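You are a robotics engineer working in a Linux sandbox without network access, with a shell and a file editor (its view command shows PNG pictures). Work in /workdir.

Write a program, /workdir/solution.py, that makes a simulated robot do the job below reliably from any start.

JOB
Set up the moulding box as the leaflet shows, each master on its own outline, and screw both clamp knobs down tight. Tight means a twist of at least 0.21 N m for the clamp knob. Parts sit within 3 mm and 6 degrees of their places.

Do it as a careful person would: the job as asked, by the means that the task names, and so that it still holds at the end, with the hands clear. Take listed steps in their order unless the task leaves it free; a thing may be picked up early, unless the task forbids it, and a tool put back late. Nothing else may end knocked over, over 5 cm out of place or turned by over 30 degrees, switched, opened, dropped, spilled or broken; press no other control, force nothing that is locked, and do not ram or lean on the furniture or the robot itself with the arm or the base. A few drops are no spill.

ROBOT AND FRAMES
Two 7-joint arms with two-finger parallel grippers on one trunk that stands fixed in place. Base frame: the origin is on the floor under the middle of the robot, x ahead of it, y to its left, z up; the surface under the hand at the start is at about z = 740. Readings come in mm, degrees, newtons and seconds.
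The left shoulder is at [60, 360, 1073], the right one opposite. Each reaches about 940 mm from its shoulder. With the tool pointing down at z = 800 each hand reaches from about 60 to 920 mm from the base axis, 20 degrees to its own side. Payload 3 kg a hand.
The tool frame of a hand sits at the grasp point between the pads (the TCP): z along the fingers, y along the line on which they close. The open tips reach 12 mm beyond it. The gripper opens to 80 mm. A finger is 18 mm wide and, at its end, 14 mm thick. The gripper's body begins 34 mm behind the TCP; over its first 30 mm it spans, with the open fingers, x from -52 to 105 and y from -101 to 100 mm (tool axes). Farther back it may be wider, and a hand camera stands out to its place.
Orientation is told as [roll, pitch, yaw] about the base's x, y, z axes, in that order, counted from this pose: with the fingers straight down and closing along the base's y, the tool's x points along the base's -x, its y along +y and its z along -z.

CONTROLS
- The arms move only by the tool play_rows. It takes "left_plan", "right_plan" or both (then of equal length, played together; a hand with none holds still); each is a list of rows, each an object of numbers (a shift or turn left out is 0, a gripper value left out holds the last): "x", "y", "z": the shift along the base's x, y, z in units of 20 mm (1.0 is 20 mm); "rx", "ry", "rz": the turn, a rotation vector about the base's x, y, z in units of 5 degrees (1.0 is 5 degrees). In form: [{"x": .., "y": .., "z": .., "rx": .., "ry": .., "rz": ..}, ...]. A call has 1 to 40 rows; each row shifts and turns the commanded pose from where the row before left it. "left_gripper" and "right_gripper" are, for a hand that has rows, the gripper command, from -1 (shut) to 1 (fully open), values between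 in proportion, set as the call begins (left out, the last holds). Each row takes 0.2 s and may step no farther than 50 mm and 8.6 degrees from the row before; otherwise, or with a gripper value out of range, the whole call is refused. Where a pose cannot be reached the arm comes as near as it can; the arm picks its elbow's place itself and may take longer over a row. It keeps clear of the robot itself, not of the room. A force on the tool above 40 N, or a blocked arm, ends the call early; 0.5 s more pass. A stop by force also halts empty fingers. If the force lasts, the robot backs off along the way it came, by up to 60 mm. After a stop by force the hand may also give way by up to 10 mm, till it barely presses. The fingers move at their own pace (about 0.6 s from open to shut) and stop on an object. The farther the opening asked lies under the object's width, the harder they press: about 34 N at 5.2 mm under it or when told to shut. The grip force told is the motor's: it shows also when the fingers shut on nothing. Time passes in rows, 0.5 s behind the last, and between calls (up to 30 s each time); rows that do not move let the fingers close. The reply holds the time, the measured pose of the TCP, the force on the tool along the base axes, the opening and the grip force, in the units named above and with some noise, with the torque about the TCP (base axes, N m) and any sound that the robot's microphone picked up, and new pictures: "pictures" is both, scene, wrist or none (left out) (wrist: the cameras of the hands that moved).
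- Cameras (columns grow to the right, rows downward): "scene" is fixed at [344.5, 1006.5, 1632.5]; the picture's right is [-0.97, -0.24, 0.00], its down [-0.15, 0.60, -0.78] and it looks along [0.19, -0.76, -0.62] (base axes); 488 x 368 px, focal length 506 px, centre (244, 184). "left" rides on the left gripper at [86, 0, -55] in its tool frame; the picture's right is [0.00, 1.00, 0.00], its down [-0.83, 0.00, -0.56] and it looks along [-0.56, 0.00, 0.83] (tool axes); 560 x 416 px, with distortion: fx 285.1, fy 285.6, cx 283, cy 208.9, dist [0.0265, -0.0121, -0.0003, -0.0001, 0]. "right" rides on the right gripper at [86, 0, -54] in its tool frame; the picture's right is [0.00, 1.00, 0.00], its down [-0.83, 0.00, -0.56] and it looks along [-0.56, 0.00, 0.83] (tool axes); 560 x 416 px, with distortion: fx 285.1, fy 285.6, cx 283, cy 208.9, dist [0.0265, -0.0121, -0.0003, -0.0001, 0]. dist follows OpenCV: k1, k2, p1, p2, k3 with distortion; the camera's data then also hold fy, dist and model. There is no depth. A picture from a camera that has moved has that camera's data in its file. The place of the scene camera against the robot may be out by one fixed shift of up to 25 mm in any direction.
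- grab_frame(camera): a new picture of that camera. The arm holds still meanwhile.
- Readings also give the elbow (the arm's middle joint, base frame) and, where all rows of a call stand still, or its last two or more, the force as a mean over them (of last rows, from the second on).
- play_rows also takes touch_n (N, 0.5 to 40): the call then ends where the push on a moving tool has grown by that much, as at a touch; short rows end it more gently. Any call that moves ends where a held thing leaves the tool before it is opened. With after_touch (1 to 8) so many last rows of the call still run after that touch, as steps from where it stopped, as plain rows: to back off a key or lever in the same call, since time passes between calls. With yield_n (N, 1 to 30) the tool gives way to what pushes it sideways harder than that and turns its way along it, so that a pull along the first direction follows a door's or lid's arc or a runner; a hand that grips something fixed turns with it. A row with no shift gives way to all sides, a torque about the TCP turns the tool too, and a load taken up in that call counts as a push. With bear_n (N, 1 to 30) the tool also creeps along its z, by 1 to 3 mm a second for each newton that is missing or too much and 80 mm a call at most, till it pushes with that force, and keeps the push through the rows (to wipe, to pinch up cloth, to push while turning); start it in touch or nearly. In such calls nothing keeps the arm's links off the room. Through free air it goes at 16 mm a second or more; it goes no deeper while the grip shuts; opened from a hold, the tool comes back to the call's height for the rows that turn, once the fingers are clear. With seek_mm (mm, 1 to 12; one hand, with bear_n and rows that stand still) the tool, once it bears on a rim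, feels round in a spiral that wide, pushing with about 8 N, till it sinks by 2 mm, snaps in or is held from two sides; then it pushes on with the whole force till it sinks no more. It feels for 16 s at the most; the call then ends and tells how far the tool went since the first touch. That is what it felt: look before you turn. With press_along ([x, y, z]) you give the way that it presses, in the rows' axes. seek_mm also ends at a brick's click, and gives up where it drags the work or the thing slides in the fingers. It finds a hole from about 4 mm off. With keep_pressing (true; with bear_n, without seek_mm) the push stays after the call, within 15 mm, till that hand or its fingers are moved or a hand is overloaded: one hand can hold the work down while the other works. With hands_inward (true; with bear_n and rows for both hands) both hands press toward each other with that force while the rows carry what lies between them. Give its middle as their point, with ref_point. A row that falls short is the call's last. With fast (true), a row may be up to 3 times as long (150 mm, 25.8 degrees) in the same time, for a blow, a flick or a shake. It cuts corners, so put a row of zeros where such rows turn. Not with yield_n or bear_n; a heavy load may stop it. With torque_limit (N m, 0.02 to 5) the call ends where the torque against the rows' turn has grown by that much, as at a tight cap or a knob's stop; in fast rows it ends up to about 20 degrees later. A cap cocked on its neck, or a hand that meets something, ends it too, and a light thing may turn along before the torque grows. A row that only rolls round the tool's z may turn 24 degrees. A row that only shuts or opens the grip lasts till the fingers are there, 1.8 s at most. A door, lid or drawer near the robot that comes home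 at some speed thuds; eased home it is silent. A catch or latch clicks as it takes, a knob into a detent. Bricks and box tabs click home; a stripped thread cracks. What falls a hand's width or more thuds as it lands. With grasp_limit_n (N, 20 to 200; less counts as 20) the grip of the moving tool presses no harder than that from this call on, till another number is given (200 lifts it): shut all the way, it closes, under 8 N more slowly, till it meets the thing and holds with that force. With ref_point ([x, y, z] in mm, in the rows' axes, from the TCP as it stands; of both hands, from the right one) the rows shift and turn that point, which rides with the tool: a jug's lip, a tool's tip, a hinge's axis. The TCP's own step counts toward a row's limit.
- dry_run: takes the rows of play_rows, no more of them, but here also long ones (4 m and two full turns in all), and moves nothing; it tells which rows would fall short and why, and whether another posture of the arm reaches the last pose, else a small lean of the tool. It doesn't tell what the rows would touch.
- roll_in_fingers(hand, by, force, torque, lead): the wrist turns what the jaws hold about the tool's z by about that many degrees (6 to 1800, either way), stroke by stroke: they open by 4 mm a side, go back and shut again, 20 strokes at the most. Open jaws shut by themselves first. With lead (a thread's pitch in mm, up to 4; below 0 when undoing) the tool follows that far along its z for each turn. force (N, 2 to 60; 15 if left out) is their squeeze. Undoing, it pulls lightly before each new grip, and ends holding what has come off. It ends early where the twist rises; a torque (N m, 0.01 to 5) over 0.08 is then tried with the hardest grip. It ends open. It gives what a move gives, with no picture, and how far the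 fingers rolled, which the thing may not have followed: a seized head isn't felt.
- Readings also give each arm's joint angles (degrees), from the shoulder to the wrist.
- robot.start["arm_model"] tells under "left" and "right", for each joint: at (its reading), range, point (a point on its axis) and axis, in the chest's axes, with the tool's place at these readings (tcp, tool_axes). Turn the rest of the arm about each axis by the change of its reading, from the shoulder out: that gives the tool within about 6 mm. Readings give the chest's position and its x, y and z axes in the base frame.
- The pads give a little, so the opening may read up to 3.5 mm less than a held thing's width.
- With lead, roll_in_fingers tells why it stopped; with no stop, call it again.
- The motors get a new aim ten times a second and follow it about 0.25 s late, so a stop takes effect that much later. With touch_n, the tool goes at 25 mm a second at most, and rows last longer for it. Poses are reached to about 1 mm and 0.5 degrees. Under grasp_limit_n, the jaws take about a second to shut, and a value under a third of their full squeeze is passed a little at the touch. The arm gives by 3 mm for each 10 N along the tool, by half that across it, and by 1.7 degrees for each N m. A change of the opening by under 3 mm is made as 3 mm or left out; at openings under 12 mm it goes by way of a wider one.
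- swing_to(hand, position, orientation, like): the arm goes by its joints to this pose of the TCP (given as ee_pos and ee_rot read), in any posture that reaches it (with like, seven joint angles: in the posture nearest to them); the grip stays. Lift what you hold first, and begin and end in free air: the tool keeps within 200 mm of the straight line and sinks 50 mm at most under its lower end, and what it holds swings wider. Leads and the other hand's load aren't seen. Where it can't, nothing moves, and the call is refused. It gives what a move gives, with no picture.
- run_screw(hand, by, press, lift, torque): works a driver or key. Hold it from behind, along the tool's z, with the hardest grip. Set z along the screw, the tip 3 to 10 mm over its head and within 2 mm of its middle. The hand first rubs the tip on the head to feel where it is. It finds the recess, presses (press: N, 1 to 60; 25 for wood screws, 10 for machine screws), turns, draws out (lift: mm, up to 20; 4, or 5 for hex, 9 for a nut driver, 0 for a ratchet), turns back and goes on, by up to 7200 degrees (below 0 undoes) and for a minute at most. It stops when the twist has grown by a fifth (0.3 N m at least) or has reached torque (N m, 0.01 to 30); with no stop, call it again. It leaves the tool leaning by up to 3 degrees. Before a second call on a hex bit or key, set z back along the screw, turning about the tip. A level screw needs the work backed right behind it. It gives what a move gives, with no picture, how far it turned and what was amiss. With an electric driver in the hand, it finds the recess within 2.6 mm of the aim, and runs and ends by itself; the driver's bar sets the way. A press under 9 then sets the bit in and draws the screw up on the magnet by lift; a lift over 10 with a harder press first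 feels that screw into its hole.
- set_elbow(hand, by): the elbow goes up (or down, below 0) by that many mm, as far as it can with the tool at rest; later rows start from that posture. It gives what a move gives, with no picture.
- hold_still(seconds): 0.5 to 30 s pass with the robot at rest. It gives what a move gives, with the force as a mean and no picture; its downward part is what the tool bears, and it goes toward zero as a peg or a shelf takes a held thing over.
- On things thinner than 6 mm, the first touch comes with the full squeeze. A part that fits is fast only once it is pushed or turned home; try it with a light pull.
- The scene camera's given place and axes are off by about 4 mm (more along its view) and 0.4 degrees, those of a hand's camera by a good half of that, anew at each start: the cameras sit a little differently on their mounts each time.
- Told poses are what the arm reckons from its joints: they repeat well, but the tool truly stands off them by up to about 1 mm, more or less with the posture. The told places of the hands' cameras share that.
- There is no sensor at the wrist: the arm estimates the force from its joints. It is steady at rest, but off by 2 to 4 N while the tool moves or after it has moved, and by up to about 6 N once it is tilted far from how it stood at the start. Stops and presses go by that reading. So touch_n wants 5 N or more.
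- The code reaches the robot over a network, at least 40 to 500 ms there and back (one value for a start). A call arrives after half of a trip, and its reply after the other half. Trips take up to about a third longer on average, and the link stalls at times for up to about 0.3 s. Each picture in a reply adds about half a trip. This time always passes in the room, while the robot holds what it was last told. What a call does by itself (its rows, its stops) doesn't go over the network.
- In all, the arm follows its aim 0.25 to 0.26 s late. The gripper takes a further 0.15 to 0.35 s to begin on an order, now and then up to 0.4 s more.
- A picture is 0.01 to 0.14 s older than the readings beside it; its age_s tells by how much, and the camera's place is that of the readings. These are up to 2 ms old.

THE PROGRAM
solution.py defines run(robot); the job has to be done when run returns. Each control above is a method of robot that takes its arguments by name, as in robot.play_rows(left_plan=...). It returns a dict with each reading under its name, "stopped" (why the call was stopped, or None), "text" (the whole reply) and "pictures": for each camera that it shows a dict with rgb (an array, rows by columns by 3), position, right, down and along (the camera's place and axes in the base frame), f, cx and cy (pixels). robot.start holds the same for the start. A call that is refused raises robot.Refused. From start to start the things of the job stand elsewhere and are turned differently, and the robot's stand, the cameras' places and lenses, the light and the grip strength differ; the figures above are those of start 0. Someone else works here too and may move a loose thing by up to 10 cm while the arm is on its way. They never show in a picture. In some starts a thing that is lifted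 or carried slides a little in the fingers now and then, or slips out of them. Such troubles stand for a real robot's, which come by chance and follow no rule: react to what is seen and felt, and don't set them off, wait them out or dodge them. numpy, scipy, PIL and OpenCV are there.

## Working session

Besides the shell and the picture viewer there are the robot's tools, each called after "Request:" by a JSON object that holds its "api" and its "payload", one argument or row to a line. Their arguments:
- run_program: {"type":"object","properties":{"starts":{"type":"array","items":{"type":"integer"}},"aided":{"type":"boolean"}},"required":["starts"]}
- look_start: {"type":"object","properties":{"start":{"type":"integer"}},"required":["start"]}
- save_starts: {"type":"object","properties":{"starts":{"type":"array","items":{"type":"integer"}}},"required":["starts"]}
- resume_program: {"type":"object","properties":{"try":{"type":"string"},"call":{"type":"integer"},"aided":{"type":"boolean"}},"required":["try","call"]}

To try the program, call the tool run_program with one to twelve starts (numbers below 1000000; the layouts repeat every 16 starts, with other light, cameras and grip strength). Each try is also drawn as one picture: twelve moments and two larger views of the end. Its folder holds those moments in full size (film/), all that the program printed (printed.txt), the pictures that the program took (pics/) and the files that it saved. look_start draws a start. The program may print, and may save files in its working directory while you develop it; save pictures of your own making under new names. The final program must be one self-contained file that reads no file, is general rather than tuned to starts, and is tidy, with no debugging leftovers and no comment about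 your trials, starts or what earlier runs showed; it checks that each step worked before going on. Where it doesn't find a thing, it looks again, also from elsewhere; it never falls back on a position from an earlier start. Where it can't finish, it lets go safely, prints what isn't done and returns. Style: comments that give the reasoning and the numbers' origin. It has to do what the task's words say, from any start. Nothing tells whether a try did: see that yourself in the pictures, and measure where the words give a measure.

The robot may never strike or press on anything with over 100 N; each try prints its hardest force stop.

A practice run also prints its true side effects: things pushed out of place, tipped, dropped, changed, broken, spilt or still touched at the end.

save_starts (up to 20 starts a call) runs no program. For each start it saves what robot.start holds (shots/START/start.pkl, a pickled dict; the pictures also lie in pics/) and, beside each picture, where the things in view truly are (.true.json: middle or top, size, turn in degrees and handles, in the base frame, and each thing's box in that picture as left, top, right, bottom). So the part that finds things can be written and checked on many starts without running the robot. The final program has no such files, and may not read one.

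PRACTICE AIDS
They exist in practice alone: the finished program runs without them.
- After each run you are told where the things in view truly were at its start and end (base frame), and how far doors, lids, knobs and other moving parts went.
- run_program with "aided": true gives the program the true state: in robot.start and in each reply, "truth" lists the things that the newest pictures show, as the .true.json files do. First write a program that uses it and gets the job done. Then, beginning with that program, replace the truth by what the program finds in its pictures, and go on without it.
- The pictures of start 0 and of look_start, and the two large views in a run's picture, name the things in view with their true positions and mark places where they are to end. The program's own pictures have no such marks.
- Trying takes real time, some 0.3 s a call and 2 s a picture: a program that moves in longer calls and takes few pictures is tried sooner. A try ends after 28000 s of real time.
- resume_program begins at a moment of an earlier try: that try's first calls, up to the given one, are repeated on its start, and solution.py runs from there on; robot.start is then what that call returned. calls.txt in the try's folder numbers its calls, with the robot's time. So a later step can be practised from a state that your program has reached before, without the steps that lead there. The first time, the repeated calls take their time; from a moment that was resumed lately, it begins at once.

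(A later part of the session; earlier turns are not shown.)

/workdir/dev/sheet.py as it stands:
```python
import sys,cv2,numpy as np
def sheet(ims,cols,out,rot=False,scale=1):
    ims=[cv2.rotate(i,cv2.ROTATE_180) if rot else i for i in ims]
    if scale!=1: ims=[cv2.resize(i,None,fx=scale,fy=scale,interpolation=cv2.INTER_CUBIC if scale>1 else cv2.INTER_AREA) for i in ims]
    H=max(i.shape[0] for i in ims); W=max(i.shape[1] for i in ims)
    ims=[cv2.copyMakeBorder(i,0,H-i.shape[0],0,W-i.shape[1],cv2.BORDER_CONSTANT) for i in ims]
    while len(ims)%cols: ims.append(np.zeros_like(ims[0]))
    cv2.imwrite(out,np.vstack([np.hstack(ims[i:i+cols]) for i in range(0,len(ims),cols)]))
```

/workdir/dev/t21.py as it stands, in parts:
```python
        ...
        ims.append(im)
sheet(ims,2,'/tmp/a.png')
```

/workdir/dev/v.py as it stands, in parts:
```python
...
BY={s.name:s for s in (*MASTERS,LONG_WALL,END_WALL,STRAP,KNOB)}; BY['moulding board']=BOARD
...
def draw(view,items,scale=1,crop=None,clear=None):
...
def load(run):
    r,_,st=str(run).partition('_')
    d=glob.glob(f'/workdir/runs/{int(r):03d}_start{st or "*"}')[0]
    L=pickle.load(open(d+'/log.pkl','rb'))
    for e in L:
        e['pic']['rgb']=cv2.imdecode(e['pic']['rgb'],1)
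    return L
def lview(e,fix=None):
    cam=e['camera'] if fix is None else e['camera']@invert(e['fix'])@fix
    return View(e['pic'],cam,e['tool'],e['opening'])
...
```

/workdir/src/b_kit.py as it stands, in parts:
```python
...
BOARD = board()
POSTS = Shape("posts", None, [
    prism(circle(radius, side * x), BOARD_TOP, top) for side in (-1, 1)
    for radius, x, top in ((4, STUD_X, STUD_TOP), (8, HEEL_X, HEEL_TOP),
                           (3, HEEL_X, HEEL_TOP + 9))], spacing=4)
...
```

Request:
{"api": "run_program", "payload": {
  "starts": [0,6,10,13],
  "aided": true
}}

```text
start 0: the program ran to its end; ended at 2518 s after 1454 calls; force stops 0; side effects: none; picture: runs/012_start0/film.png
truly, at the start (base frame, mm): moulding board middle [611.0, 3.0, 782.0], turned -99.0 degrees; frog master middle [647.0, -378.0, 749.0], turned -129.0 degrees; heart master middle [888.0, -273.0, 749.0], turned 2.0 degrees; butterfly master middle [518.0, -271.0, 749.0], turned -138.0 degrees; long wall middle [798.0, 220.0, 762.0], turned -95.0 degrees; end wall middle [655.0, 270.0, 762.0], turned -88.0 degrees; clamp strap middle [478.0, 99.0, 745.0], turned -102.0 degrees; long wall middle [724.0, 320.0, 762.0], turned -94.0 degrees; end wall middle [517.0, 281.0, 762.0], turned -110.0 degrees; clamp strap middle [717.0, -219.0, 745.0], turned -159.0 degrees; clamp knob middle [794.0, -170.0, 748.0], turned 156.0 degrees; clamp knob middle [928.0, -202.0, 748.0], turned 2.0 degrees
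truly, at the end (base frame, mm): moulding board middle [610.0, 2.0, 782.0], turned -99.0 degrees; frog master middle [621.0, 55.0, 768.0], turned -100.0 degrees; heart master middle [608.0, 3.0, 768.0], turned -100.0 degrees; butterfly master middle [599.0, -52.0, 768.0], turned -100.0 degrees; long wall middle [798.0, 220.0, 762.0], turned -95.0 degrees; end wall middle [655.0, 270.0, 762.0], turned -88.0 degrees; clamp strap middle [478.0, 99.0, 745.0], turned -102.0 degrees; long wall middle [572.0, 8.0, 776.0], turned -99.0 degrees; end wall middle [517.0, 281.0, 762.0], turned -110.0 degrees; clamp strap middle [717.0, -219.0, 745.0], turned -159.0 degrees; clamp knob middle [794.0, -170.0, 748.0], turned 156.0 degrees; clamp knob middle [928.0, -202.0, 748.0], turned 2.0 degrees; chubby brush middle [508.0, -690.0, 746.0], turned -87.0 degrees; chubby brush middle [556.0, -690.0, 746.0], turned -92.0 degrees; paint pack middle [588.0, 730.0, 748.0], turned -85.0 degrees; case lid middle [698.0, -660.0, 770.0], turned -90.0 degrees
3
Trouble: the long wall is not to be found.
      [pic 461 #1422 t=2464]
      [pic 462 #1424 t=2466]
      [pic 463 #1428 t=2472]
      [pic 464 #1430 t=2474]
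      [pic 465 #1436 t=2483]
      [pic 466 #1438 t=2486]
      [pic 467 #1440 t=2489]
  spot [ 616. -480.  745.] (0.15504087828592844, 0.8369351378458636) 113
  spot [ 904. -488.  745.] (0.24745217854276372, 1.0) 45
      [pic 468 #1445 t=2502]
      [pic 469 #1447 t=2504]
      [pic 470 #1450 t=2508]
  examined long wall [ 749.8 -572.8  916.1] tilt 83 -175 (0.24743868245167458, 1.0)
  spot [388. 136. 745.] (0.1896213244195934, 1.0) 0
  spot [ 404. -504.  745.] (0.047704831601043156, 1.0) 52
Trouble: the long wall is not to be found.
Not done: a long wall is not in place.
Not done: a end wall is not in place.
Not done: a end wall is not in place.
Not done: a clamp strap is not in place.
Not done: a clamp strap is not in place.
Not done: a clamp knob is not in place.
Not done: a clamp knob is not in place.



                                                                                                                                                                                                                                                                                                                                                                                                                                                                                                                                                                                                                                                                                                                                                                                                                                                                                                                                                                                                                                                                                                                                                                                                                                                                                                                                                                                                                                                                                                                                                            real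 1990 cpu 290

start 6: the program ran to its end; ended at 815 s after 280 calls; force stops 0; side effects: none; picture: runs/012_start6/film.png
truly, at the start (base frame, mm): moulding board middle [688.0, 110.0, 782.0], turned -86.0 degrees; frog master middle [515.0, -279.0, 749.0], turned 169.0 degrees; heart master middle [468.0, -100.0, 749.0], turned 78.0 degrees; butterfly master middle [650.0, -123.0, 749.0], turned -66.0 degrees; long wall middle [645.0, 428.0, 762.0], turned -79.0 degrees; end wall middle [469.0, 357.0, 762.0], turned -73.0 degrees; clamp strap middle [561.0, -143.0, 745.0], turned 17.0 degrees; long wall middle [744.0, 451.0, 762.0], turned -89.0 degrees; end wall middle [587.0, 359.0, 762.0], turned -104.0 degrees; clamp strap middle [529.0, 41.0, 745.0], turned 144.0 degrees; clamp knob middle [726.0, -192.0, 748.0], turned 56.0 degrees; clamp knob middle [630.0, -250.0, 748.0], turned 168.0 degrees; case lid middle [648.0, -560.0, 770.0], turned -90.0 degrees; leaflet middle [893.0, 132.0, 873.0], turned -88.0 degrees; chubby brush middle [506.0, -590.0, 746.0], turned -92.0 degrees; chubby brush middle [458.0, -590.0, 746.0], turned -87.0 degrees
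truly, at the end (base frame, mm): moulding board middle [686.0, 110.0, 782.0], turned -85.0 degrees; frog master middle [683.0, 164.0, 768.0], turned -86.0 degrees; heart master middle [683.0, 111.0, 768.0], turned -85.0 degrees; long wall middle [647.0, 107.0, 776.0], turned -85.0 degrees; end wall middle [693.0, 23.0, 776.0], turned -176.0 degrees; clamp strap middle [695.0, -5.0, 803.0], turned -85.0 degrees; long wall middle [725.0, 113.0, 776.0], turned -85.0 degrees; end wall middle [679.0, 198.0, 776.0], turned 5.0 degrees; clamp strap middle [677.0, 226.0, 803.0], turned 95.0 degrees; clamp knob middle [676.0, 228.0, 816.0], turned 79.0 degrees; clamp knob middle [695.0, -7.0, 816.0], turned -160.0 degrees; chubby brush middle [458.0, -590.0, 746.0], turned -87.0 degrees; chubby brush middle [506.0, -590.0, 746.0], turned -92.0 degrees; case lid middle [648.0, -560.0, 770.0], turned -90.0 degrees
31.3
   slid [-1.1 -0.1  0.2] [-0.1  1.  -0.1] [0.52 0.61] 31.3
   board [0.06 0.17 0.11] [0.   0.   0.06] [0.73 0.62]
   off aim [ 0.3   0.95 -0.02] [-0.18  0.03  0.02]
   stopped [ 0.7  -0.25  8.98] [1.0, 1.0, -0.4] [0.04, -0.01, -0.07]
   SEEK [-1.1   4.25  0.18] stopped in row 5 (left hand): it sank and bears again, or is held from two sides; the commanded pose is now the measured one
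      [pic 69 #268 t=633]
   board [-0.13 -0.04 -0.26] [-0.   -0.    0.06] [0.77 0.63]
   placed clamp knob [-0.35  3.67 -0.2 ] [ 0.  -0.3 -0.4] [0.59 1.  ]
   CHECK FAILED
      [pic 70 #271 t=636]
   board [-0.08  1.07 -0.17] [-0.   -0.    0.07] [0.71 0.64]
   rolled 1050.0 [-1.79  3.25 -2.79] None
   rolled 900.0 [-2.59  3.15 -5.49] None
   rolled 208.0 [-2.79  2.95 -5.79] the twist at the wrist rose to the torque asked for
      [pic 71 #278 t=809]
   board [-1.75  0.33  0.58] [ 0.   -0.    0.45] [0.75 0.72]
   placed clamp knob [ 0.    2.75 -0.06] [ 0.5 -0.2 43.1] [0.68 1.  ]



                                                                                                                                                                                                                                                                                                                                                                                                                                                                                                                                                                                                                                                                                                                                                                                                                                                                                                                                                                                                                                                                                                                                                                                                                                                                                                                                                                                                                                                                                                                                                            real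 1113 cpu 39

start 10: the program ran to its end; ended at 579 s after 348 calls; force stops 0; side effects: none; picture: runs/012_start10/film.png
truly, at the start (base frame, mm): moulding board middle [792.0, -112.0, 782.0], turned 93.0 degrees; frog master middle [658.0, -323.0, 749.0], turned 10.0 degrees; heart master middle [534.0, -429.0, 749.0], turned -20.0 degrees; butterfly master middle [923.0, -336.0, 749.0], turned 144.0 degrees; long wall middle [709.0, 291.0, 762.0], turned -89.0 degrees; end wall middle [542.0, 181.0, 762.0], turned -93.0 degrees; clamp strap middle [562.0, -167.0, 745.0], turned 20.0 degrees; long wall middle [756.0, 235.0, 762.0], turned -94.0 degrees; end wall middle [634.0, 245.0, 762.0], turned -110.0 degrees; clamp strap middle [628.0, 1.0, 745.0], turned -177.0 degrees; clamp knob middle [633.0, -409.0, 748.0], turned -107.0 degrees; clamp knob middle [676.0, -241.0, 748.0], turned -175.0 degrees
truly, at the end (base frame, mm): moulding board middle [789.0, -113.0, 782.0], turned 93.0 degrees; frog master middle [792.0, -167.0, 768.0], turned 94.0 degrees; heart master middle [792.0, -113.0, 768.0], turned 93.0 degrees; butterfly master middle [787.0, -59.0, 768.0], turned 93.0 degrees; long wall middle [710.0, 288.0, 762.0], turned -89.0 degrees; end wall middle [542.0, 181.0, 762.0], turned -93.0 degrees; clamp strap middle [562.0, -167.0, 745.0], turned 20.0 degrees; long wall middle [759.0, 182.0, 762.0], turned -91.0 degrees; end wall middle [634.0, 245.0, 762.0], turned -110.0 degrees; clamp strap middle [628.0, 1.0, 745.0], turned -177.0 degrees; clamp knob middle [633.0, -409.0, 748.0], turned -107.0 degrees; clamp knob middle [676.0, -241.0, 748.0], turned -175.0 degrees; chubby brush middle [558.0, -740.0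, 746.0], turned -87.0 degrees; chubby brush middle [606.0, -740.0, 746.0], turned -92.0 degrees
truly, parts that move: pink kit box right front ear turns from 90 (shut) to 0 (open) degrees: -0 at the start, -0 to -0 on the way, -0 at the end
 tilt 0 -91 (0.9102591977876069, 1.0)
      [pic 87 #323 t=540]
take long wall left cost 9.9 lean 20 [ 0.8 -0.1 -0.1] [ 0.1 -0.1  0.2] [0.47 0.81]
Trouble: the long wall is no longer where it was.
      [pic 88 #327 t=545]
      [pic 89 #329 t=548]
      [pic 90 #331 t=550]
  spot [762.17388964 130.44193255 745.        ] (0.7934670828568231, 1.0) 0
      [pic 91 #334 t=557]
      [pic 92 #337 t=561]
      [pic 93 #339 t=564]
  examined long wall [760.2 160.7 759.8] tilt 179 -90 (0.8062742680538458, 1.0)
      [pic 94 #344 t=574]
take long wall right cost 3.6 lean 0 [ 0.8 -1.4  0. ] [ 0. -0. -0.] [0.39 1.  ]
Trouble: the long wall is no longer where it was.
Not done: a long wall is not in place.
Not done: a long wall is not in place.
Not done: a end wall is not in place.
Not done: a end wall is not in place.
Not done: a clamp strap is not in place.
Not done: a clamp strap is not in place.
Not done: a clamp knob is not in place.
Not done: a clamp knob is not in place.



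                                                                                                                                                                                                                                                                                                                                                                                                                                                                                                                                                                                                                                                                                                                                                                                                                                                                                                                                                                                                                                                                                                                                                                                                                                                                                                                                                                                                                                                                                                                                                            real 649 cpu 88

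start 13: the program ran to its end; ended at 624 s after 344 calls; force stops 0; side effects: none; picture: runs/012_start13/film.png
truly, at the start (base frame, mm): moulding board middle [593.0, 49.0, 782.0], turned -91.0 degrees; frog master middle [724.0, -161.0, 749.0], turned 85.0 degrees; heart master middle [416.0, 1.0, 749.0], turned 131.0 degrees; butterfly master middle [482.0, 23.0, 749.0], turned -74.0 degrees; long wall middle [720.0, 278.0, 762.0], turned -81.0 degrees; end wall middle [447.0, 340.0, 762.0], turned -91.0 degrees; clamp strap middle [452.0, 203.0, 745.0], turned -91.0 degrees; long wall middle [579.0, 364.0, 762.0], turned -78.0 degrees; end wall middle [500.0, 313.0, 762.0], turned -93.0 degrees; clamp strap middle [614.0, -203.0, 745.0], turned 65.0 degrees; clamp knob middle [441.0, -128.0, 748.0], turned 157.0 degrees; clamp knob middle [546.0, -307.0, 748.0], turned -100.0 degrees; leaflet middle [891.0, -27.0, 873.0], turned -97.0 degrees
truly, at the end (base frame, mm): moulding board middle [593.0, 49.0, 782.0], turned -91.0 degrees; frog master middle [724.0, -161.0, 749.0], turned 85.0 degrees; heart master middle [590.0, 50.0, 768.0], turned -92.0 degrees; butterfly master middle [591.0, -5.0, 768.0], turned -90.0 degrees; long wall middle [720.0, 278.0, 762.0], turned -81.0 degrees; long wall middle [579.0, 364.0, 762.0], turned -78.0 degrees; clamp strap middle [614.0, -203.0, 745.0], turned 65.0 degrees; clamp knob middle [546.0, -307.0, 748.0], turned -100.0 degrees; chubby brush middle [408.0, -690.0, 746.0], turned -87.0 degrees; chubby brush middle [456.0, -690.0, 746.0], turned -92.0 degrees; case lid middle [598.0, -660.0, 770.0], turned -90.0 degrees
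]
take frog master right cost 14.6 lean 30 [ 0.2 -0.2 -0.3] [ 0.  -0.   0.1] [0.29 1.  ]
Trouble: the frog master is no longer where it was.
      [pic 112 #326 t=592]
      [pic 113 #328 t=595]
      [pic 114 #330 t=598]
  spot [ 725.30820579 -160.1177415   745.        ] (0.9033395747878287, 1.0) 2
      [pic 115 #333 t=605]
      [pic 116 #336 t=609]
      [pic 117 #338 t=612]
  examined frog master [ 723.2 -162.4  748.2] tilt 0 85 (0.8635508779235036, 1.0)
      [pic 118 #341 t=617]
take frog master right cost 14.6 lean 30 [ 0.5  0.4 -0.2] [0. 0. 0.] [0.25 1.  ]
Trouble: the frog master is no longer where it was.
Not done: a frog master is not in place.
Not done: a long wall is not in place.
Not done: a long wall is not in place.
Not done: a end wall is not in place.
Not done: a end wall is not in place.
Not done: a clamp strap is not in place.
Not done: a clamp strap is not in place.
Not done: a clamp knob is not in place.
Not done: a clamp knob is not in place.



                                                                                                                                                                                                                                                                                                                                                                                                                                                                                                                                                                                                                                                                                                                                                                                                                                                                                                                                                                                                                                                                                                                                                                                                                                                                                                                                                                                                                                                                        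                                                                                    real 532 cpu 68
```

```bash
cd /workdir; cat > dev/p.sh <<'E'
#!/bin/sh
# compact print of a run: p.sh 012_start6 [from] [to]
python3 - "$@" <<'P'
import sys,re
t=open('/workdir/runs/%s/printed.txt'%sys.argv[1]).read()
out=[];pic=''
for l in t.splitlines():
    m=re.match(r'\s*\[pic (\d+) #(\d+) t=(\d+)',l)
    if m: pic='p%s#%s'%(m[1],m[2]); continue
    if not l.strip(): continue
    l=re.sub(r'(\d\.\d\d)\d+',r'\1',l); l=re.sub(r'\s+',' ',l); l=l.replace('[ ','[').replace(' ]',']').replace('; the commanded pose is now the measured one','')
    out.append((pic+' ' if pic else ' ')+l.strip()); pic=''
a=int(sys.argv[2]) if len(sys.argv)>2 else 0; b=int(sys.argv[3]) if len(sys.argv)>3 else 10**6
print('\n'.join(out[a:b]))
P
E
chmod +x dev/p.sh; dev/p.sh 012_start6
```

```text
p6#19 calibrate right [1.62 1.18 -0.65 -2.41 -0.54 2.49 0.04 0.16 0.04] (0.87, 1.0)
 calibrate right [1.77 1.34 -0.6 -3.09 -0.52 2.34 0.04 0.27 0.03] (0.67, 1.0)
p9#29 calibrate left [-1.48 1.15 0.11 0.69 0.54 2.3 0.06 0.07 -0.18] (0.96, 1.0)
 calibrate left [-1.5 1.24 0.07 0.85 0.55 2.13 0.07 0.03 -0.14] (0.72, 1.0)
 found long wall [744.2 450.4 762.] 91.3 0.97
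 found end wall [586.9 358.7 762.] 76.0 0.95
 found long wall [645.1 428.2 762.] 100.9 0.95
 found end wall [468.9 357.2 762.] 107.1 0.94
 found clamp strap [530.1 40.2 745.] 144.0 0.93
 found clamp strap [561.4 -144.4 745.] 17.0 0.89
 found heart master [468.9 -100.7 748.7] 78.4 0.86
 found clamp knob [726.5 -193.9 748.5] 51.5 0.83
 found butterfly master [650.8 -124.2 748.] -66.0 0.81
 found clamp knob [630.9 -252.2 748.5] -12.4 0.76
 found frog master [514.6 -280.1 748.2] 167.8 0.62
p10#34 take butterfly master right cost 6.9 lean 0 [1. -0.4 0.7] [0. 0. -0.2] [0.85 1.]
 width 27.8 for 28.8 30.8 [0.5 0.4 0.]
p12#41 firm [-1.5 -0.3 0.] [0.1 2.3 0.1] [0.82 0.55] 27.8
 slid [-2. -0.3 0.5] [-0.1 2.1 -0.1] [0.84 0.56] 27.8
 board [1.43 -1.23 0.24] [0. 0. -0.1] [0.97 0.7]
p13#43 firm [-1.4 -0.6 -0.3] [0. 1.9 1.3] [0.8 0.54] 27.8
 slid [-1.4 -0.6 -0.3] [-0. 2.4 1.3] [0.8 0.55] 27.8
 board [-0.24 -0.12 0.29] [-0. 0. 0.05] [0.93 0.56]
 off aim [-0.24 -0.28 0.29] [0.2 -0.05 -0.02]
 stopped [-0.04 0.92 0.89] [-0.2, -0.5, 2.5] [0.15, 0.03, 0.03]
p14#49 board [-0.12 0.03 -0.51] [0. 0. -0.06] [0.96 0.62]
 placed butterfly master [-0.53 0.54 0.23] [-0.8 0.6 -0.] [0.89 1.]
p15#54 take heart master left cost 8.5 lean 0 [-0.3 0.9 0.8] [-0. 0. -0.] [0.9 1.]
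 width 37.8 for 38.5 31.6 [0.4 0.1 0.6]
p17#61 firm [1.8 0.6 1.6] [0.2 0.1 -1.7] [0.43 0.68] 37.5
 slid [1.6 0.4 2.9] [0.2 7.7 -1.8] [0.88 0.68] 37.5
 board [-1.29 1.46 0.34] [-0. -0. 0.07] [0.98 0.63]
p18#64 firm [-0. -0.1 0.] [-0.2 -0.2 -0.7] [0.91 0.68] 37.5
 slid [-0.1 -0.1 0.1] [-0.2 -0.3 -0.8] [0.91 0.69] 37.5
 board [0.11 -0.32 -0.08] [-0. 0. 0.02] [0.96 0.28]
 off aim [0.15 0.11 0.07] [-0.04 -0.19 -0.32]
 stopped [0.35 -0.09 0.37] [0.1, 2.1, 1.0] [-0.19, 0.02, 0.06]
p19#70 board [-0.18 0.16 -0.03] [-0. 0. -0.01] [0.98 0.42]
 placed heart master [-0.24 0.44 0.46] [-0.5 0.4 0.6] [0.29 1.]
p20#74 take frog master left cost 10.5 lean 10 [0.5 1.4 -0.2] [0. 0. 0.5] [0.84 1.]
 width 32.1 for 32.7 30.6 [-0. 0.2 -1.2]
p22#82 firm [-1.3 -0.3 0.2] [-0.2 1.8 1.6] [0.72 0.56] 31.9
 slid [-0.3 -0.2 -0.8] [-0.4 4.6 1.7] [0.74 0.54] 31.9
 board [0.18 -0.03 -0.4] [-0. -0. 0.02] [0.94 0.64]
p23#84 firm [-0.8 -0.1 -0.7] [-0.1 0.5 0.8] [0.57 0.56] 31.9
 slid [-1.7 -0.5 0.9] [-0.2 5.6 2.7] [0.67 0.56] 31.9
 board [0.24 -0.04 0.3] [0. -0. -0.03] [0.97 0.53]
 off aim [-0.4 -0.84 0.14] [0.13 0.02 0.17]
 stopped [0.1 -0.74 2.14] [-0.9, 1.4, 0.4] [0.0, -0.12, 0.1]
p24#90 board [-0.02 -0.13 -0.04] [0. 0. 0.02] [0.96 0.4]
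 placed frog master [0.41 -0.56 -0.36] [-0.5 0.5 -1.3] [0.83 1.]
p25#93 take long wall left cost 2.4 lean 0 [0.1 0.3 0.5] [0.1 0. -0.1] [0.97 1.]
 width 10.0 for 10.0 31.7 [0.5 0.1 -0.]
p27#100 firm [-0.7 -0.3 0.5] [0.2 0.2 0.3] [0.65 0.67] 10.0
 slid [-0.7 -0.3 0.6] [0.2 0.2 0.3] [0.65 0.67] 10.0
 board [0.24 0.41 -0.06] [0. 0. 0.02] [0.91 0.38]
p28#102 firm [-0.7 -0.3 0.5] [0.2 0.2 0.3] [0.75 0.67] 10.0
 slid [-0.7 -0.3 0.6] [0.2 0.2 0.3] [0.75 0.67] 10.0
 board [-0.16 0.31 0.31] [0. 0. 0.] [0.91 0.4]
 off aim [0.32 0.45 0.15] [-0.08 0.01 0.01]
 stopped [-0.18 -0.75 -0.25] [-0.5, -0.8, 0.4] [0.13, -0.16, 0.13]
p29#108 board [0.04 -0.13 -0.02] [0. 0. -0.03] [0.94 0.44]
 placed long wall [0.26 -0.04 0.42] [0.2 0.2 -0.1] [0.95 1.]
p30#111 take long wall left cost 3.7 lean 0 [0.2 0.6 0.] [0. 0. -0.2] [0.94 1.]
 width 10.0 for 10.0 30.7 [0.2 0. 0.2]
p32#118 firm [-0.3 -0.1 0.2] [0.1 0.4 -0.3] [0.51 0.64] 10.0
 slid [-0.3 -0.1 0.2] [0.1 0.4 -0.3] [0.52 0.65] 10.0
 board [-0.46 -0.92 -0.56] [-0. -0. -0.07] [0.92 0.2]
p33#120 firm [-0.3 -0. 0.1] [0.1 0.4 -0.3] [0.44 0.64] 10.0
 slid [-0.3 -0.1 0.2] [0.1 0.4 -0.3] [0.44 0.64] 10.0
 board [-0.17 -0.01 -0.21] [-0. -0. 0.04] [0.92 0.12]
 off aim [-0.12 0.01 0.03] [0.15 0.52 0.12]
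 stopped [0.28 0.01 0.43] [-0.8, 2.1, 0.7] [-0.27, -0.24, 0.08]
p34#126 board [0.89 -0.46 0.21] [-0. 0. 0.36] [0.84 0.21]
 placed long wall [-0.78 0.59 1.08] [0.4 0.1 -0.7] [0.9 1.]
p35#129 take end wall left cost 3.7 lean 0 [0.3 -0.3 -0.5] [-0.1 -0.1 0.3] [0.91 1.]
 width 9.5 for 10.0 31.1 [-0.1 0. -0.2]
p37#136 firm [-0. -0.1 0.] [0. 0.2 -0.] [0.92 0.49] 9.5
 slid [0. -0.1 0.1] [0. 1. -0.] [0.92 0.49] 9.5
 board [-0.43 1.35 -0.21] [-0. 0. -0.29] [0.8 0.46]
p38#138 firm [-0. -0.1 -0.3] [-0.1 0.1 0.1] [0.87 0.48] 9.2
 slid [-0.2 -0.3 0.3] [-0. 0.9 0.2] [0.89 0.49] 9.2
 board [0.54 0.05 -0.04] [-0. 0. -0.07] [0.82 0.38]
 off aim [-0.27 -0.53 -0.81] [-0.03 -0.51 0.1]
 stopped [0.23 -0.53 4.19] [-1.5, -0.1, 0.1] [0.08, -0.23, -0.04]
 SEEK [-2.87 0.57 0.19] stopped in row 5 (left hand): it sank and bears again, or is held from two sides
p39#145 board [-1.5 0.47 -0.07] [-0. 0. 0.41] [0.84 0.4]
 placed end wall [-0.62 -0.11 0.09] [0.2 -0.3 0.] [0.9 0.63]
p40#148 take end wall left cost 6.4 lean 10 [0.4 0. -0.2] [-0.1 -0. 0.1] [0.93 1.]
 width 9.2 for 10.0 30.9 [-0. 0.2 0.3]
p42#155 firm [-0.4 -0. -0.5] [0. 0.2 0.] [0.96 0.72] 9.2
 slid [-0.4 -0. -0.5] [0. 0.2 0.] [0.96 0.72] 9.2
 board [0.19 -0.02 0.48] [-0. 0. -0.02] [0.9 0.43]
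p43#158 firm [-0.4 -0. -0.5] [0. 0.2 0.] [0.95 0.72] 9.2
 slid [-0.3 -0. -0.6] [0. 0.3 0.] [0.95 0.72] 9.2
 board [-0.27 -0.79 0.15] [-0. 0. 0.01] [0.84 0.4]
 off aim [-0.2 -0.16 0.23] [0.13 -0.22 0.28]
 stopped [0.4 -0.56 4.43] [0.4, -0.2, 0.6] [0.12, -0.04, -0.03]
 SEEK [1.1 0.64 -0.37] stopped in row 5 (left hand): it sank and bears again, or is held from two sides
p44#165 board [0.95 0.87 0.05] [-0. 0. 0.32] [0.87 0.41]
 placed end wall [-0.08 0.05 -0.49] [-0.1 0.6 -0.4] [0.93 0.7]
p45#168 take clamp strap left cost 2.9 lean 0 [-1.2 1. 0.1] [0.1 0.2 0.] [0.95 1.]
 width 25.1 for 26.0 31.4 [0.7 -0.2 -0.]
p47#175 firm [-0.3 -0.2 -0.1] [0.1 0. 0.2] [0.93 0.68] 25.1
 slid [-0.4 -0.2 0.] [0.1 -0. 0.3] [0.94 0.7] 25.1
 board [-0.3 -0.9 -0.44] [-0. -0. -0.07] [0.77 0.61]
p48#177 firm [-0.1 -0.1 -0.3] [-0.1 0.1 0.2] [0.92 0.63] 25.1
 slid [-0. -0.1 -0.3] [-0.1 0.1 0.2] [0.93 0.68] 25.1
 board [-0.01 -0.12 0.31] [0. -0. -0.01] [0.71 0.6]
 off aim [-0.53 0.15 -0.89] [-0.15 -0.19 -0.27]
 stopped [0.07 0.35 0.31] [-0.5, 0.8, 0.5] [0.0, -0.15, 0.02]
p49#183 board [0.4 -3.56 -0.26] [-0. -0. 0.11] [0.81 0.6]
 placed clamp strap [0.43 1.45 -0.1] [4.3 0.5 0.3] [0.81 1.]
p50#188 take clamp strap right cost 3.9 lean 0 [0.4 0.5 -0.5] [0. -0.1 -0.2] [0.95 1.]
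 width 25.1 for 26.0 31.3 [1.8 -0. 0.6]
p52#195 firm [-0.3 -1.3 -0.7] [0.2 -0.5 -0.1] [0.88 0.67] 25.1
 slid [-0.3 -1.3 -0.7] [0.2 -0.4 -0.1] [0.89 0.68] 25.1
 board [0.51 3.69 0.49] [-0. -0. -0.1] [0.6 0.6]
p53#197 firm [0.3 -1.3 -1.2] [-0. -0.2 0.1] [0.92 0.72] 25.1
 slid [0.5 -1.3 -1.4] [0. 0. 0.1] [0.91 0.73] 25.1
 board [0.04 -0.07 -0.12] [0. 0. 0.12] [0.59 0.6]
 off aim [-0.13 0. 1.25] [0.11 0.12 0.17]
 stopped [0.07 0.5 0.45] [-0.5, -0.1, 2.8] [-0.01, 0.01, 0.27]
p54#203 board [0. -0.11 0.13] [-0. -0. -0.09] [0.59 0.59]
 placed clamp strap [-0.33 -0.79 0.53] [-0.6 0.2 0.] [0.93 1.]
p55#207 take clamp knob right cost 1.8 lean 0 [0.6 0.6 -0.3] [-0. 0. 0.5] [0.92 1.]
 width 31.3 for 32.0 31.0 [0.9 0.7 0.4]
p57#215 firm [-0.8 -1.2 -0.4] [0.1 0.5 -0.3] [0.47 0.61] 31.3
 slid [-1.7 -1.1 0.1] [0. -0.1 -0.4] [0.46 0.6] 31.3
 board [0.22 -0. 0.07] [-0. 0. -0.05] [0.62 0.61]
p58#217 firm [-0.7 -0.9 -0.4] [0. 0.3 0.9] [0.38 0.58] 31.3
 slid [-2.3 -0.7 0.7] [0. -1.6 0.7] [0.37 0.6] 31.3
 board [0.06 0.11 0.06] [-0. 0. -0.06] [0.59 0.62]
 off aim [0.05 0.29 0.65] [0.31 0.09 -0.05]
 stopped [0.15 0.59 -0.15] [-0.2, -0.6, 3.6] [0.17, 0.14, 0.14]
p59#223 board [-0.12 -0.23 -0.15] [0. 0. -0.09] [0.67 0.65]
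 placed clamp knob [-0.13 -0.62 0.01] [-0.5 0.2 0.3] [0.58 1.]
p60#226 board [-0.06 0.16 0.02] [-0. -0. 0.01] [0.68 0.66]
 rolled 1090.0 [-0.41 -0.4 -4.24] None
 rolled 890.0 [-0.91 0. -6.74] None
 rolled 184.0 [-0.51 0.1 -7.14] the twist at the wrist rose to the torque asked for
p61#233 board [-0.1 -0.79 -0.05] [-0. -0. -0.1] [0.74 0.71]
 placed clamp knob [0.22 -0.32 -0.28] [-0. 0.1 -13.4] [0.65 1.]
 detour clamp knob 8.7 direct inf
p62#236 take clamp knob right cost 8.7 lean 0 [0.4 0.8 -0.] [-0. 0. 4.3] [0.9 1.]
 width 31.3 for 32.0 31.2 [0.4 -0. 0.4]
p64#243 firm [-1. -1.2 0.] [0.1 1.2 -0.2] [0.89 0.61] 31.3
 slid [-1.4 -1.2 0.3] [0.1 1. -0.2] [0.89 0.64] 31.3
 set down clamp knob [538.9 2.8 748.4] [0.8 0.2 -0.1] tilt 0
p65#252 take clamp knob left cost 2.1 lean 0 [-2.1 -0.2 0.4] [0. -0. 0.3] [0.72 1.]
 width 31.3 for 32.0 31.4 [0.3 0.6 0.]
p67#259 firm [-0.8 -0.1 0.] [-0. 1. 0.4] [0.4 0.59] 31.3
 slid [-0.7 -0.1 -0.1] [-0.1 1.8 0.2] [0.42 0.62] 31.3
 board [-0.91 -3.15 -0.38] [-0. -0. 0.18] [0.8 0.6]
p68#261 firm [-0.7 -0.1 0.] [-0.1 1. 0.2] [0.51 0.61] 31.3
 slid [-1.1 -0.1 0.2] [-0.1 1. -0.1] [0.52 0.61] 31.3
 board [0.06 0.17 0.11] [0. 0. 0.06] [0.73 0.62]
 off aim [0.3 0.95 -0.02] [-0.18 0.03 0.02]
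 stopped [0.7 -0.25 8.98] [1.0, 1.0, -0.4] [0.04, -0.01, -0.07]
 SEEK [-1.1 4.25 0.18] stopped in row 5 (left hand): it sank and bears again, or is held from two sides
p69#268 board [-0.13 -0.04 -0.26] [-0. -0. 0.06] [0.77 0.63]
 placed clamp knob [-0.35 3.67 -0.2] [0. -0.3 -0.4] [0.59 1.]
 CHECK FAILED
p70#271 board [-0.08 1.07 -0.17] [-0. -0. 0.07] [0.71 0.64]
 rolled 1050.0 [-1.79 3.25 -2.79] None
 rolled 900.0 [-2.59 3.15 -5.49] None
 rolled 208.0 [-2.79 2.95 -5.79] the twist at the wrist rose to the torque asked for
p71#278 board [-1.75 0.33 0.58] [0. -0. 0.45] [0.75 0.72]
 placed clamp knob [0. 2.75 -0.06] [0.5 -0.2 43.1] [0.68 1.]
 real 1113 cpu 39
```

```bash
cd /workdir && dev/p.sh 012_start0 0 75; echo; dev/p.sh 012_start10 0 75 | grep -v firm
```

```text
p6#20 calibrate right [-2.74 -0.6 0.27 -0.34 0.18 -2.1 0.13 -0.01 -0.33] (0.84, 1.0)
 calibrate right [-1.67 -1.11 -0.03 -2.98 0.78 -2.81 0.3 0.18 -0.02] (0.61, 1.0)
p9#31 calibrate left [-1.33 -2.41 -0.13 1.05 0.37 -3.8 -0.1 0.36 0.28] (0.88, 1.0)
 calibrate left [-2.46 -2.22 -0. -3.38 -3.81 -7.38 -0.51 1.07 0.32] (0.63, 1.0)
 found end wall [516.2 280.3 762.] 70.1 0.95
 found end wall [654.1 269.6 762.] 91.8 0.95
 found long wall [723. 319.5 762.] 86.3 0.92
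 found clamp strap [717.4 -218.8 745.] -158.8 0.86
 found frog master [647. -376.8 748.2] -129.0 0.84
 found clamp strap [477. 98.3 745.] -101.8 0.81
 found heart master [888.9 -273.2 748.8] 2.6 0.81
 found butterfly master [517.7 -270.1 748.] -136.7 0.77
 found clamp knob [927.3 -202.3 748.5] 2.0 0.72
p16#52 spot [616. -480. 745.] (0.64, 1.0) 59
 spot [904. -488. 745.] (0.24, 1.0) 82
p19#60 examined long wall [628.8 -495.9 939.1] tilt 55 180 (0.32, 1.0)
p22#67 examined long wall [753.6 -584.1 900.7] tilt 88 12 (0.24, 1.0)
 spot [404. -504. 745.] (0.14, 0.93) 64
 spot [388. 136. 745.] (0.18, 1.0) 18
p23#70 take butterfly master right cost 5.7 lean 0 [0.5 -0.5 0.7] [0. -0. -1.3] [0.87 1.]
 width 28.2 for 28.8 34.0 [0.4 0.1 -0.1]
p25#77 firm [-0.2 1.3 0.4] [0.2 0.9 -0.3] [0.8 0.59] 28.2
 slid [0.6 1.3 -0.4] [0.1 2.4 0.1] [0.83 0.6] 28.2
 board [0.71 2.36 0.72] [-0. 0. 0.15] [0.93 0.7]
p26#80 firm [0. 1.2 0.] [0. 1. 0.6] [0.82 0.59] 28.2
 slid [0.7 1.3 -0.6] [0.1 2.1 0.7] [0.82 0.58] 28.2
 board [0.77 -0.22 -0.04] [-0. -0. -0.09] [0.93 0.62]
 off aim [0.23 0.72 0.26] [0.01 -0.3 0.21]
 stopped [0.13 0.52 3.76] [-1.9, 0.0, 1.2] [-0.04, -0.27, -0.01]
 SEEK [-2.47 -2.08 -0.64] stopped in row 5 (right hand): it sank and bears again, or is held from two sides
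p27#87 board [-1.3 -1.17 0.01] [-0. 0. -0.17] [0.93 0.63]
 placed butterfly master [-0.76 -0.31 0.27] [-0.4 0.6 -0.6] [0.92 1.]
p34#109 spot [620. -480. 745.] (0.13, 0.91) 57
 spot [904. -492. 745.] (0.23, 1.0) 49
p37#118 examined long wall [763.6 -541.7 869.5] tilt 76 0 (0.32, 1.0)
 spot [384. 140. 745.] (0.20, 1.0) 19
 spot [408. -504. 745.] (0.18, 1.0) 43
p40#127 examined clamp knob [364.4 145.1 788.] tilt 7 65 (0.14, 1.0)
p41#131 take frog master right cost 6.4 lean 0 [0.9 -0.1 -0.1] [0. 0.1 -0.9] [0.88 1.]
 width 31.9 for 32.7 33.6 [-0.5 0. 0.3]
p43#139 firm [0.2 1.1 -0.4] [-0.1 -0.4 0.2] [0.68 0.55] 31.9
 slid [0.7 1.1 -0.8] [0. 0.1 0.2] [0.66 0.54] 31.9
 board [-0.38 1.01 -0.58] [-0. 0. 0.03] [0.92 0.32]
p44#142 firm [0.2 1.2 -0.4] [-0.2 -0.2 0.2] [0.73 0.54] 31.9
 slid [0.7 1.1 -0.9] [0. 0.4 0.4] [0.74 0.55] 31.9
 board [0.21 -0.35 -0.09] [-0. -0. -0.09] [0.9 0.19]
 off aim [-0.34 -0.21 0.72] [-0.21 0.15 -0.35]
 stopped [-0.44 -0.31 0.02] [-2.5, 0.2, 1.4] [-0.21, -0.27, 0.12]
p45#148 board [-0.24 0.08 0.19] [-0. 0. -0.05] [0.9 0.21]
 placed frog master [0.63 0.52 0.21] [0.4 -0. 0.1] [0.88 1.]
p52#172 spot [624. -480. 745.] (0.56, 0.77) 45
 spot [904. -488. 745.] (0.41, 1.0) 35
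p55#181 examined long wall [609.7 -497.7 936.] tilt 58 180 (0.33, 1.0)
p58#188 examined long wall [720.3 -537. 901.8] tilt 68 -180 (0.32, 1.0)
 spot [388. 140. 745.] (0.17, 1.0) 11
 spot [404. -504. 745.] (0.19, 0.91) 58
p59#191 take heart master right cost 16.1 lean 20 [-1.2 0.9 0.2] [0. 0. 0.3] [0.4 1.]
 Trouble: the heart master is no longer where it was.
p62#201 spot [888.50 -269.60 745.] (0.85, 1.0) 2
p65#209 examined heart master [889.1 -272.5 748.8] tilt 0 3 (0.77, 1.0)
p72#233 spot [620. -480. 745.] (0.61, 1.0) 59
 spot [900. -488. 745.] (0.21, 1.0) 88
p75#242 examined long wall [628. -496.9 924.9] tilt 70 -3 (0.27, 1.0)
p78#249 examined long wall [737.3 -551.4 905.] tilt 116 4 (0.27, 1.0)
 spot [384. 140. 745.] (0.19, 1.0) 13
 spot [404. -504. 745.] (0.30, 1.0) 63
p81#256 examined clamp knob [380.7 -508.9 807.4] tilt 19 -38 (0.12, 1.0)
p82#259 take heart master right cost 16.2 lean 20 [-1.6 -0.1 0.2] [0. -0. -0.2] [0.44 1.]
 Trouble: the heart master is no longer where it was.
p85#270 spot [888.67 -268.92 745.] (0.83, 1.0) 2
p88#278 examined heart master [889.1 -272.7 748.8] tilt 0 2 (0.81, 1.0)
p95#300 spot [616. -480. 745.] (0.18, 1.0) 65
 spot [904. -492. 745.] (0.24, 1.0) 131
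p98#309 examined long wall [731. -545.4 918.6] tilt 61 -180 (0.33, 1.0)
 spot [384. 140. 745.] (0.20, 1.0) 19

p6#19 calibrate right [2.01 -1.94 0.45 -0.39 2.59 1.1 -0.05 -0.14 -0.47] (0.86, 1.0)
 calibrate right [1.75 -2.4 0.36 0.29 2. 0.43 -0.09 -0.27 -0.46] (0.65, 1.0)
p9#29 calibrate left [-0.41 0.23 -0.23 1.93 -0.05 -0.48 -0.2 0.06 0.04] (0.93, 1.0)
 calibrate left [-0.52 0.58 -0.19 1.48 -0.19 -0.79 -0.19 0.16 -0.] (0.73, 1.0)
 found long wall [709.9 293.3 762.] 91.1 0.97
 found end wall [634. 247.4 762.] 69.9 0.95
 found clamp strap [629.4 1.1 745.] -176.7 0.95
 found end wall [542.4 183.8 762.] 87.4 0.94
 found clamp strap [561.8 -166.7 745.] 19.9 0.9
 found butterfly master [925.8 -335.7 748.] 144.3 0.79
 found clamp knob [635.6 -409.4 748.5] 12.5 0.77
 found frog master [659.1 -322.5 748.2] 6.3 0.75
 found clamp knob [677.8 -240.7 748.5] 5.7 0.7
 found heart master [535.9 -429.9 748.7] -18.4 0.66
 found long wall [593.1 -495.3 762.] 0.1 0.46
p10#33 take frog master right cost 6.6 lean 0 [0.5 0.5 0.1] [-0.1 -0. 4.7] [0.82 1.]
 width 32.1 for 32.7 20.3 [-0.9 -0.6 -1.]
 slid [-1.4 0.2 1.1] [0.5 1.3 3.3] [0.78 0.56] 32.1
 board [-0.83 0.83 -0.63] [0. 0. 0.15] [0.94 0.65]
 slid [0.2 0.6 -0.6] [0.2 2. 2.] [0.76 0.56] 32.1
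 board [0.39 -0.8 1.01] [0. -0. 0.07] [0.81 0.55]
 off aim [-0.21 -0.21 0.16] [0.05 -0.26 -0.1]
 stopped [-0.91 -0.11 4.46] [0.4, -0.3, -0.1] [-0.12, 0.04, 0.16]
 SEEK [-2.41 -0.41 0.16] stopped in row 5 (right hand): it sank and bears again, or is held from two sides
p14#50 board [-0.79 0.93 -0.33] [0. 0. -0.22] [0.94 0.63]
 placed frog master [-0.04 -1.54 0.06] [-0.1 -1.5 0.4] [0.87 1.]
p15#54 take heart master right cost 9.1 lean 0 [-0.5 1.7 0.7] [-0. -0. -1.6] [0.83 1.]
 width 37.2 for 37.7 20.3 [-0.5 0.2 -0.2]
 slid [1. 0.6 -0.4] [0.2 1.5 -0.] [0.54 0.71] 37.2
 board [-0.52 -1.22 -1.1] [0. -0. -0.02] [0.9 0.6]
 slid [0.3 0.6 0.1] [0.2 0.2 0.5] [0.47 0.73] 37.2
 board [0.08 0.38 0.96] [0. 0. 0.16] [0.88 0.41]
 off aim [-0.11 -0.32 -0.31] [0.15 -0.05 0.3]
 stopped [-0.31 -0.22 4.69] [0.8, 0.5, 0.6] [-0.27, 0.11, -0.07]
 SEEK [-2.21 -0.22 0.39] stopped in row 5 (right hand): it sank and bears again, or is held from two sides
p19#71 board [-0.73 0.66 -0.81] [0. -0. -0.03] [0.94 0.55]
 placed heart master [-0.65 -1.03 0.88] [-0. -0.5 -0.] [0.87 1.]
 detour butterfly master 25.2 direct inf
p20#74 take butterfly master right cost 25.2 lean 35 [-1.8 -0. 0.1] [0. -0. -0.4] [0.8 1.]
 width 38.6 for 39.4 19.8 [0.6 0. 1.]
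 slid [-1.1 1. -1.3] [0.2 -1.2 -0.4] [0.91 1.] 38.6
 set down butterfly master [548.9 -81.2 748.2] [0.9 -0.7 0.2] tilt 0
p23#89 take butterfly master right cost 9.1 lean 0 [0.2 2. 0.6] [0.1 0. 0.5] [0.8 1.]
 width 28.7 for 28.8 19.8 [0.1 -0.6 1.]
 slid [-0.7 0.6 -0.4] [0.2 2.8 1.] [0.84 0.61] 28.7
 board [0.92 -1.84 0.34] [0. -0. -0.14] [0.93 0.22]
 slid [-0.5 0.6 -0.6] [0.2 3.3 1.] [0.85 0.62] 28.7
 board [-0.21 0.65 0.37] [0. -0. 0.03] [0.89 0.08]
 off aim [-0.51 -0.15 0.21] [0.14 -0.04 0.03]
 stopped [-0.71 -0.15 5.71] [-1.3, -0.3, -0.1] [-0.25, -0.09, 0.08]
 SEEK [-3.51 -1.55 1.01] stopped in row 5 (right hand): it sank and bears again, or is held from two sides
p27#106 board [-1.06 0.25 0.39] [0. -0. 0.17] [0.92 0.11]
 placed butterfly master [-0.85 -1.25 0.96] [0.2 0.3 -0.3] [0.9 1.]
p28#111 take long wall left cost 9.8 lean 20 [0.3 -0.9 0.1] [0.1 -0. -0.] [0.83 0.83]
 width 10.0 for 10.0 20.2 [0. -0.2 0.6]
p29#115 Trouble: the long wall slipped out of the fingers.
p32#123 spot [760.69 171.37 745.] (0.94, 1.0) 0
p35#131 examined long wall [757.1 237.3 762.] tilt 0 86 (0.89, 1.0)
p36#135 take long wall left cost 10.1 lean 20 [0.2 -0.6 -0.1] [0.1 -0. 0.1] [0.53 0.81]
 width 10.0 for 10.0 19.9 [0.5 -0.2 -0.]
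 slid [0.1 0.7 0.2] [-0.1 -0.4 -0.] [0. 0.72] 10.0
 Trouble: the long wall sits askew in the fingers.
 slid [-1. 0.4 1.5] [0. -0.5 -0.1] [0. 0.8] 10.0
 set down long wall [758.7 189.4 761.8] [0.7 -0.1 -0.9] tilt 0
p40#152 take long wall left cost 9.9 lean 20 [0.3 0.3 -0.1] [0.1 -0.1 -0.1] [0.52 0.8]
 width 10.0 for 10.0 20.4 [0.4 0.2 0.3]
```

```bash
cd /workdir/dev && cat > t12.py <<'E'
# overlay sheet: t12.py all|load|none RUN:idx,idx RUN:idx ...
from v import *
import sys
ims=[]
for a in sys.argv[2:]:
  run,ids=a.split(':'); L=load(run)
  for i in map(int,ids.split(',')):
    e=L[i]; v=lview(e)
    items=[(BY[e['load'][0]],e['tool']@e['load'][1])] if e['load'] and sys.argv[1]!='none' else []
    if sys.argv[1]=='all' and e['board'] is not None: items+=[(BY[a],p) for a,p in e['loose']]+[(BOARD,e['board']),(POSTS,e['board'])]+[(BY[a],e['board']@p) for a,p in e['placed']]
    im=draw(v,items); cv2.putText(im,run+':'+str(i),(5,20),0,.7,(255,0,255),2); ims.append(im)
sheet(ims,3,'/tmp/a.png')
E
python3 t12.py all 12_0:0,7,8,59 12_13:118 12_10:7,36,38,94
```

```text
(no output)
```

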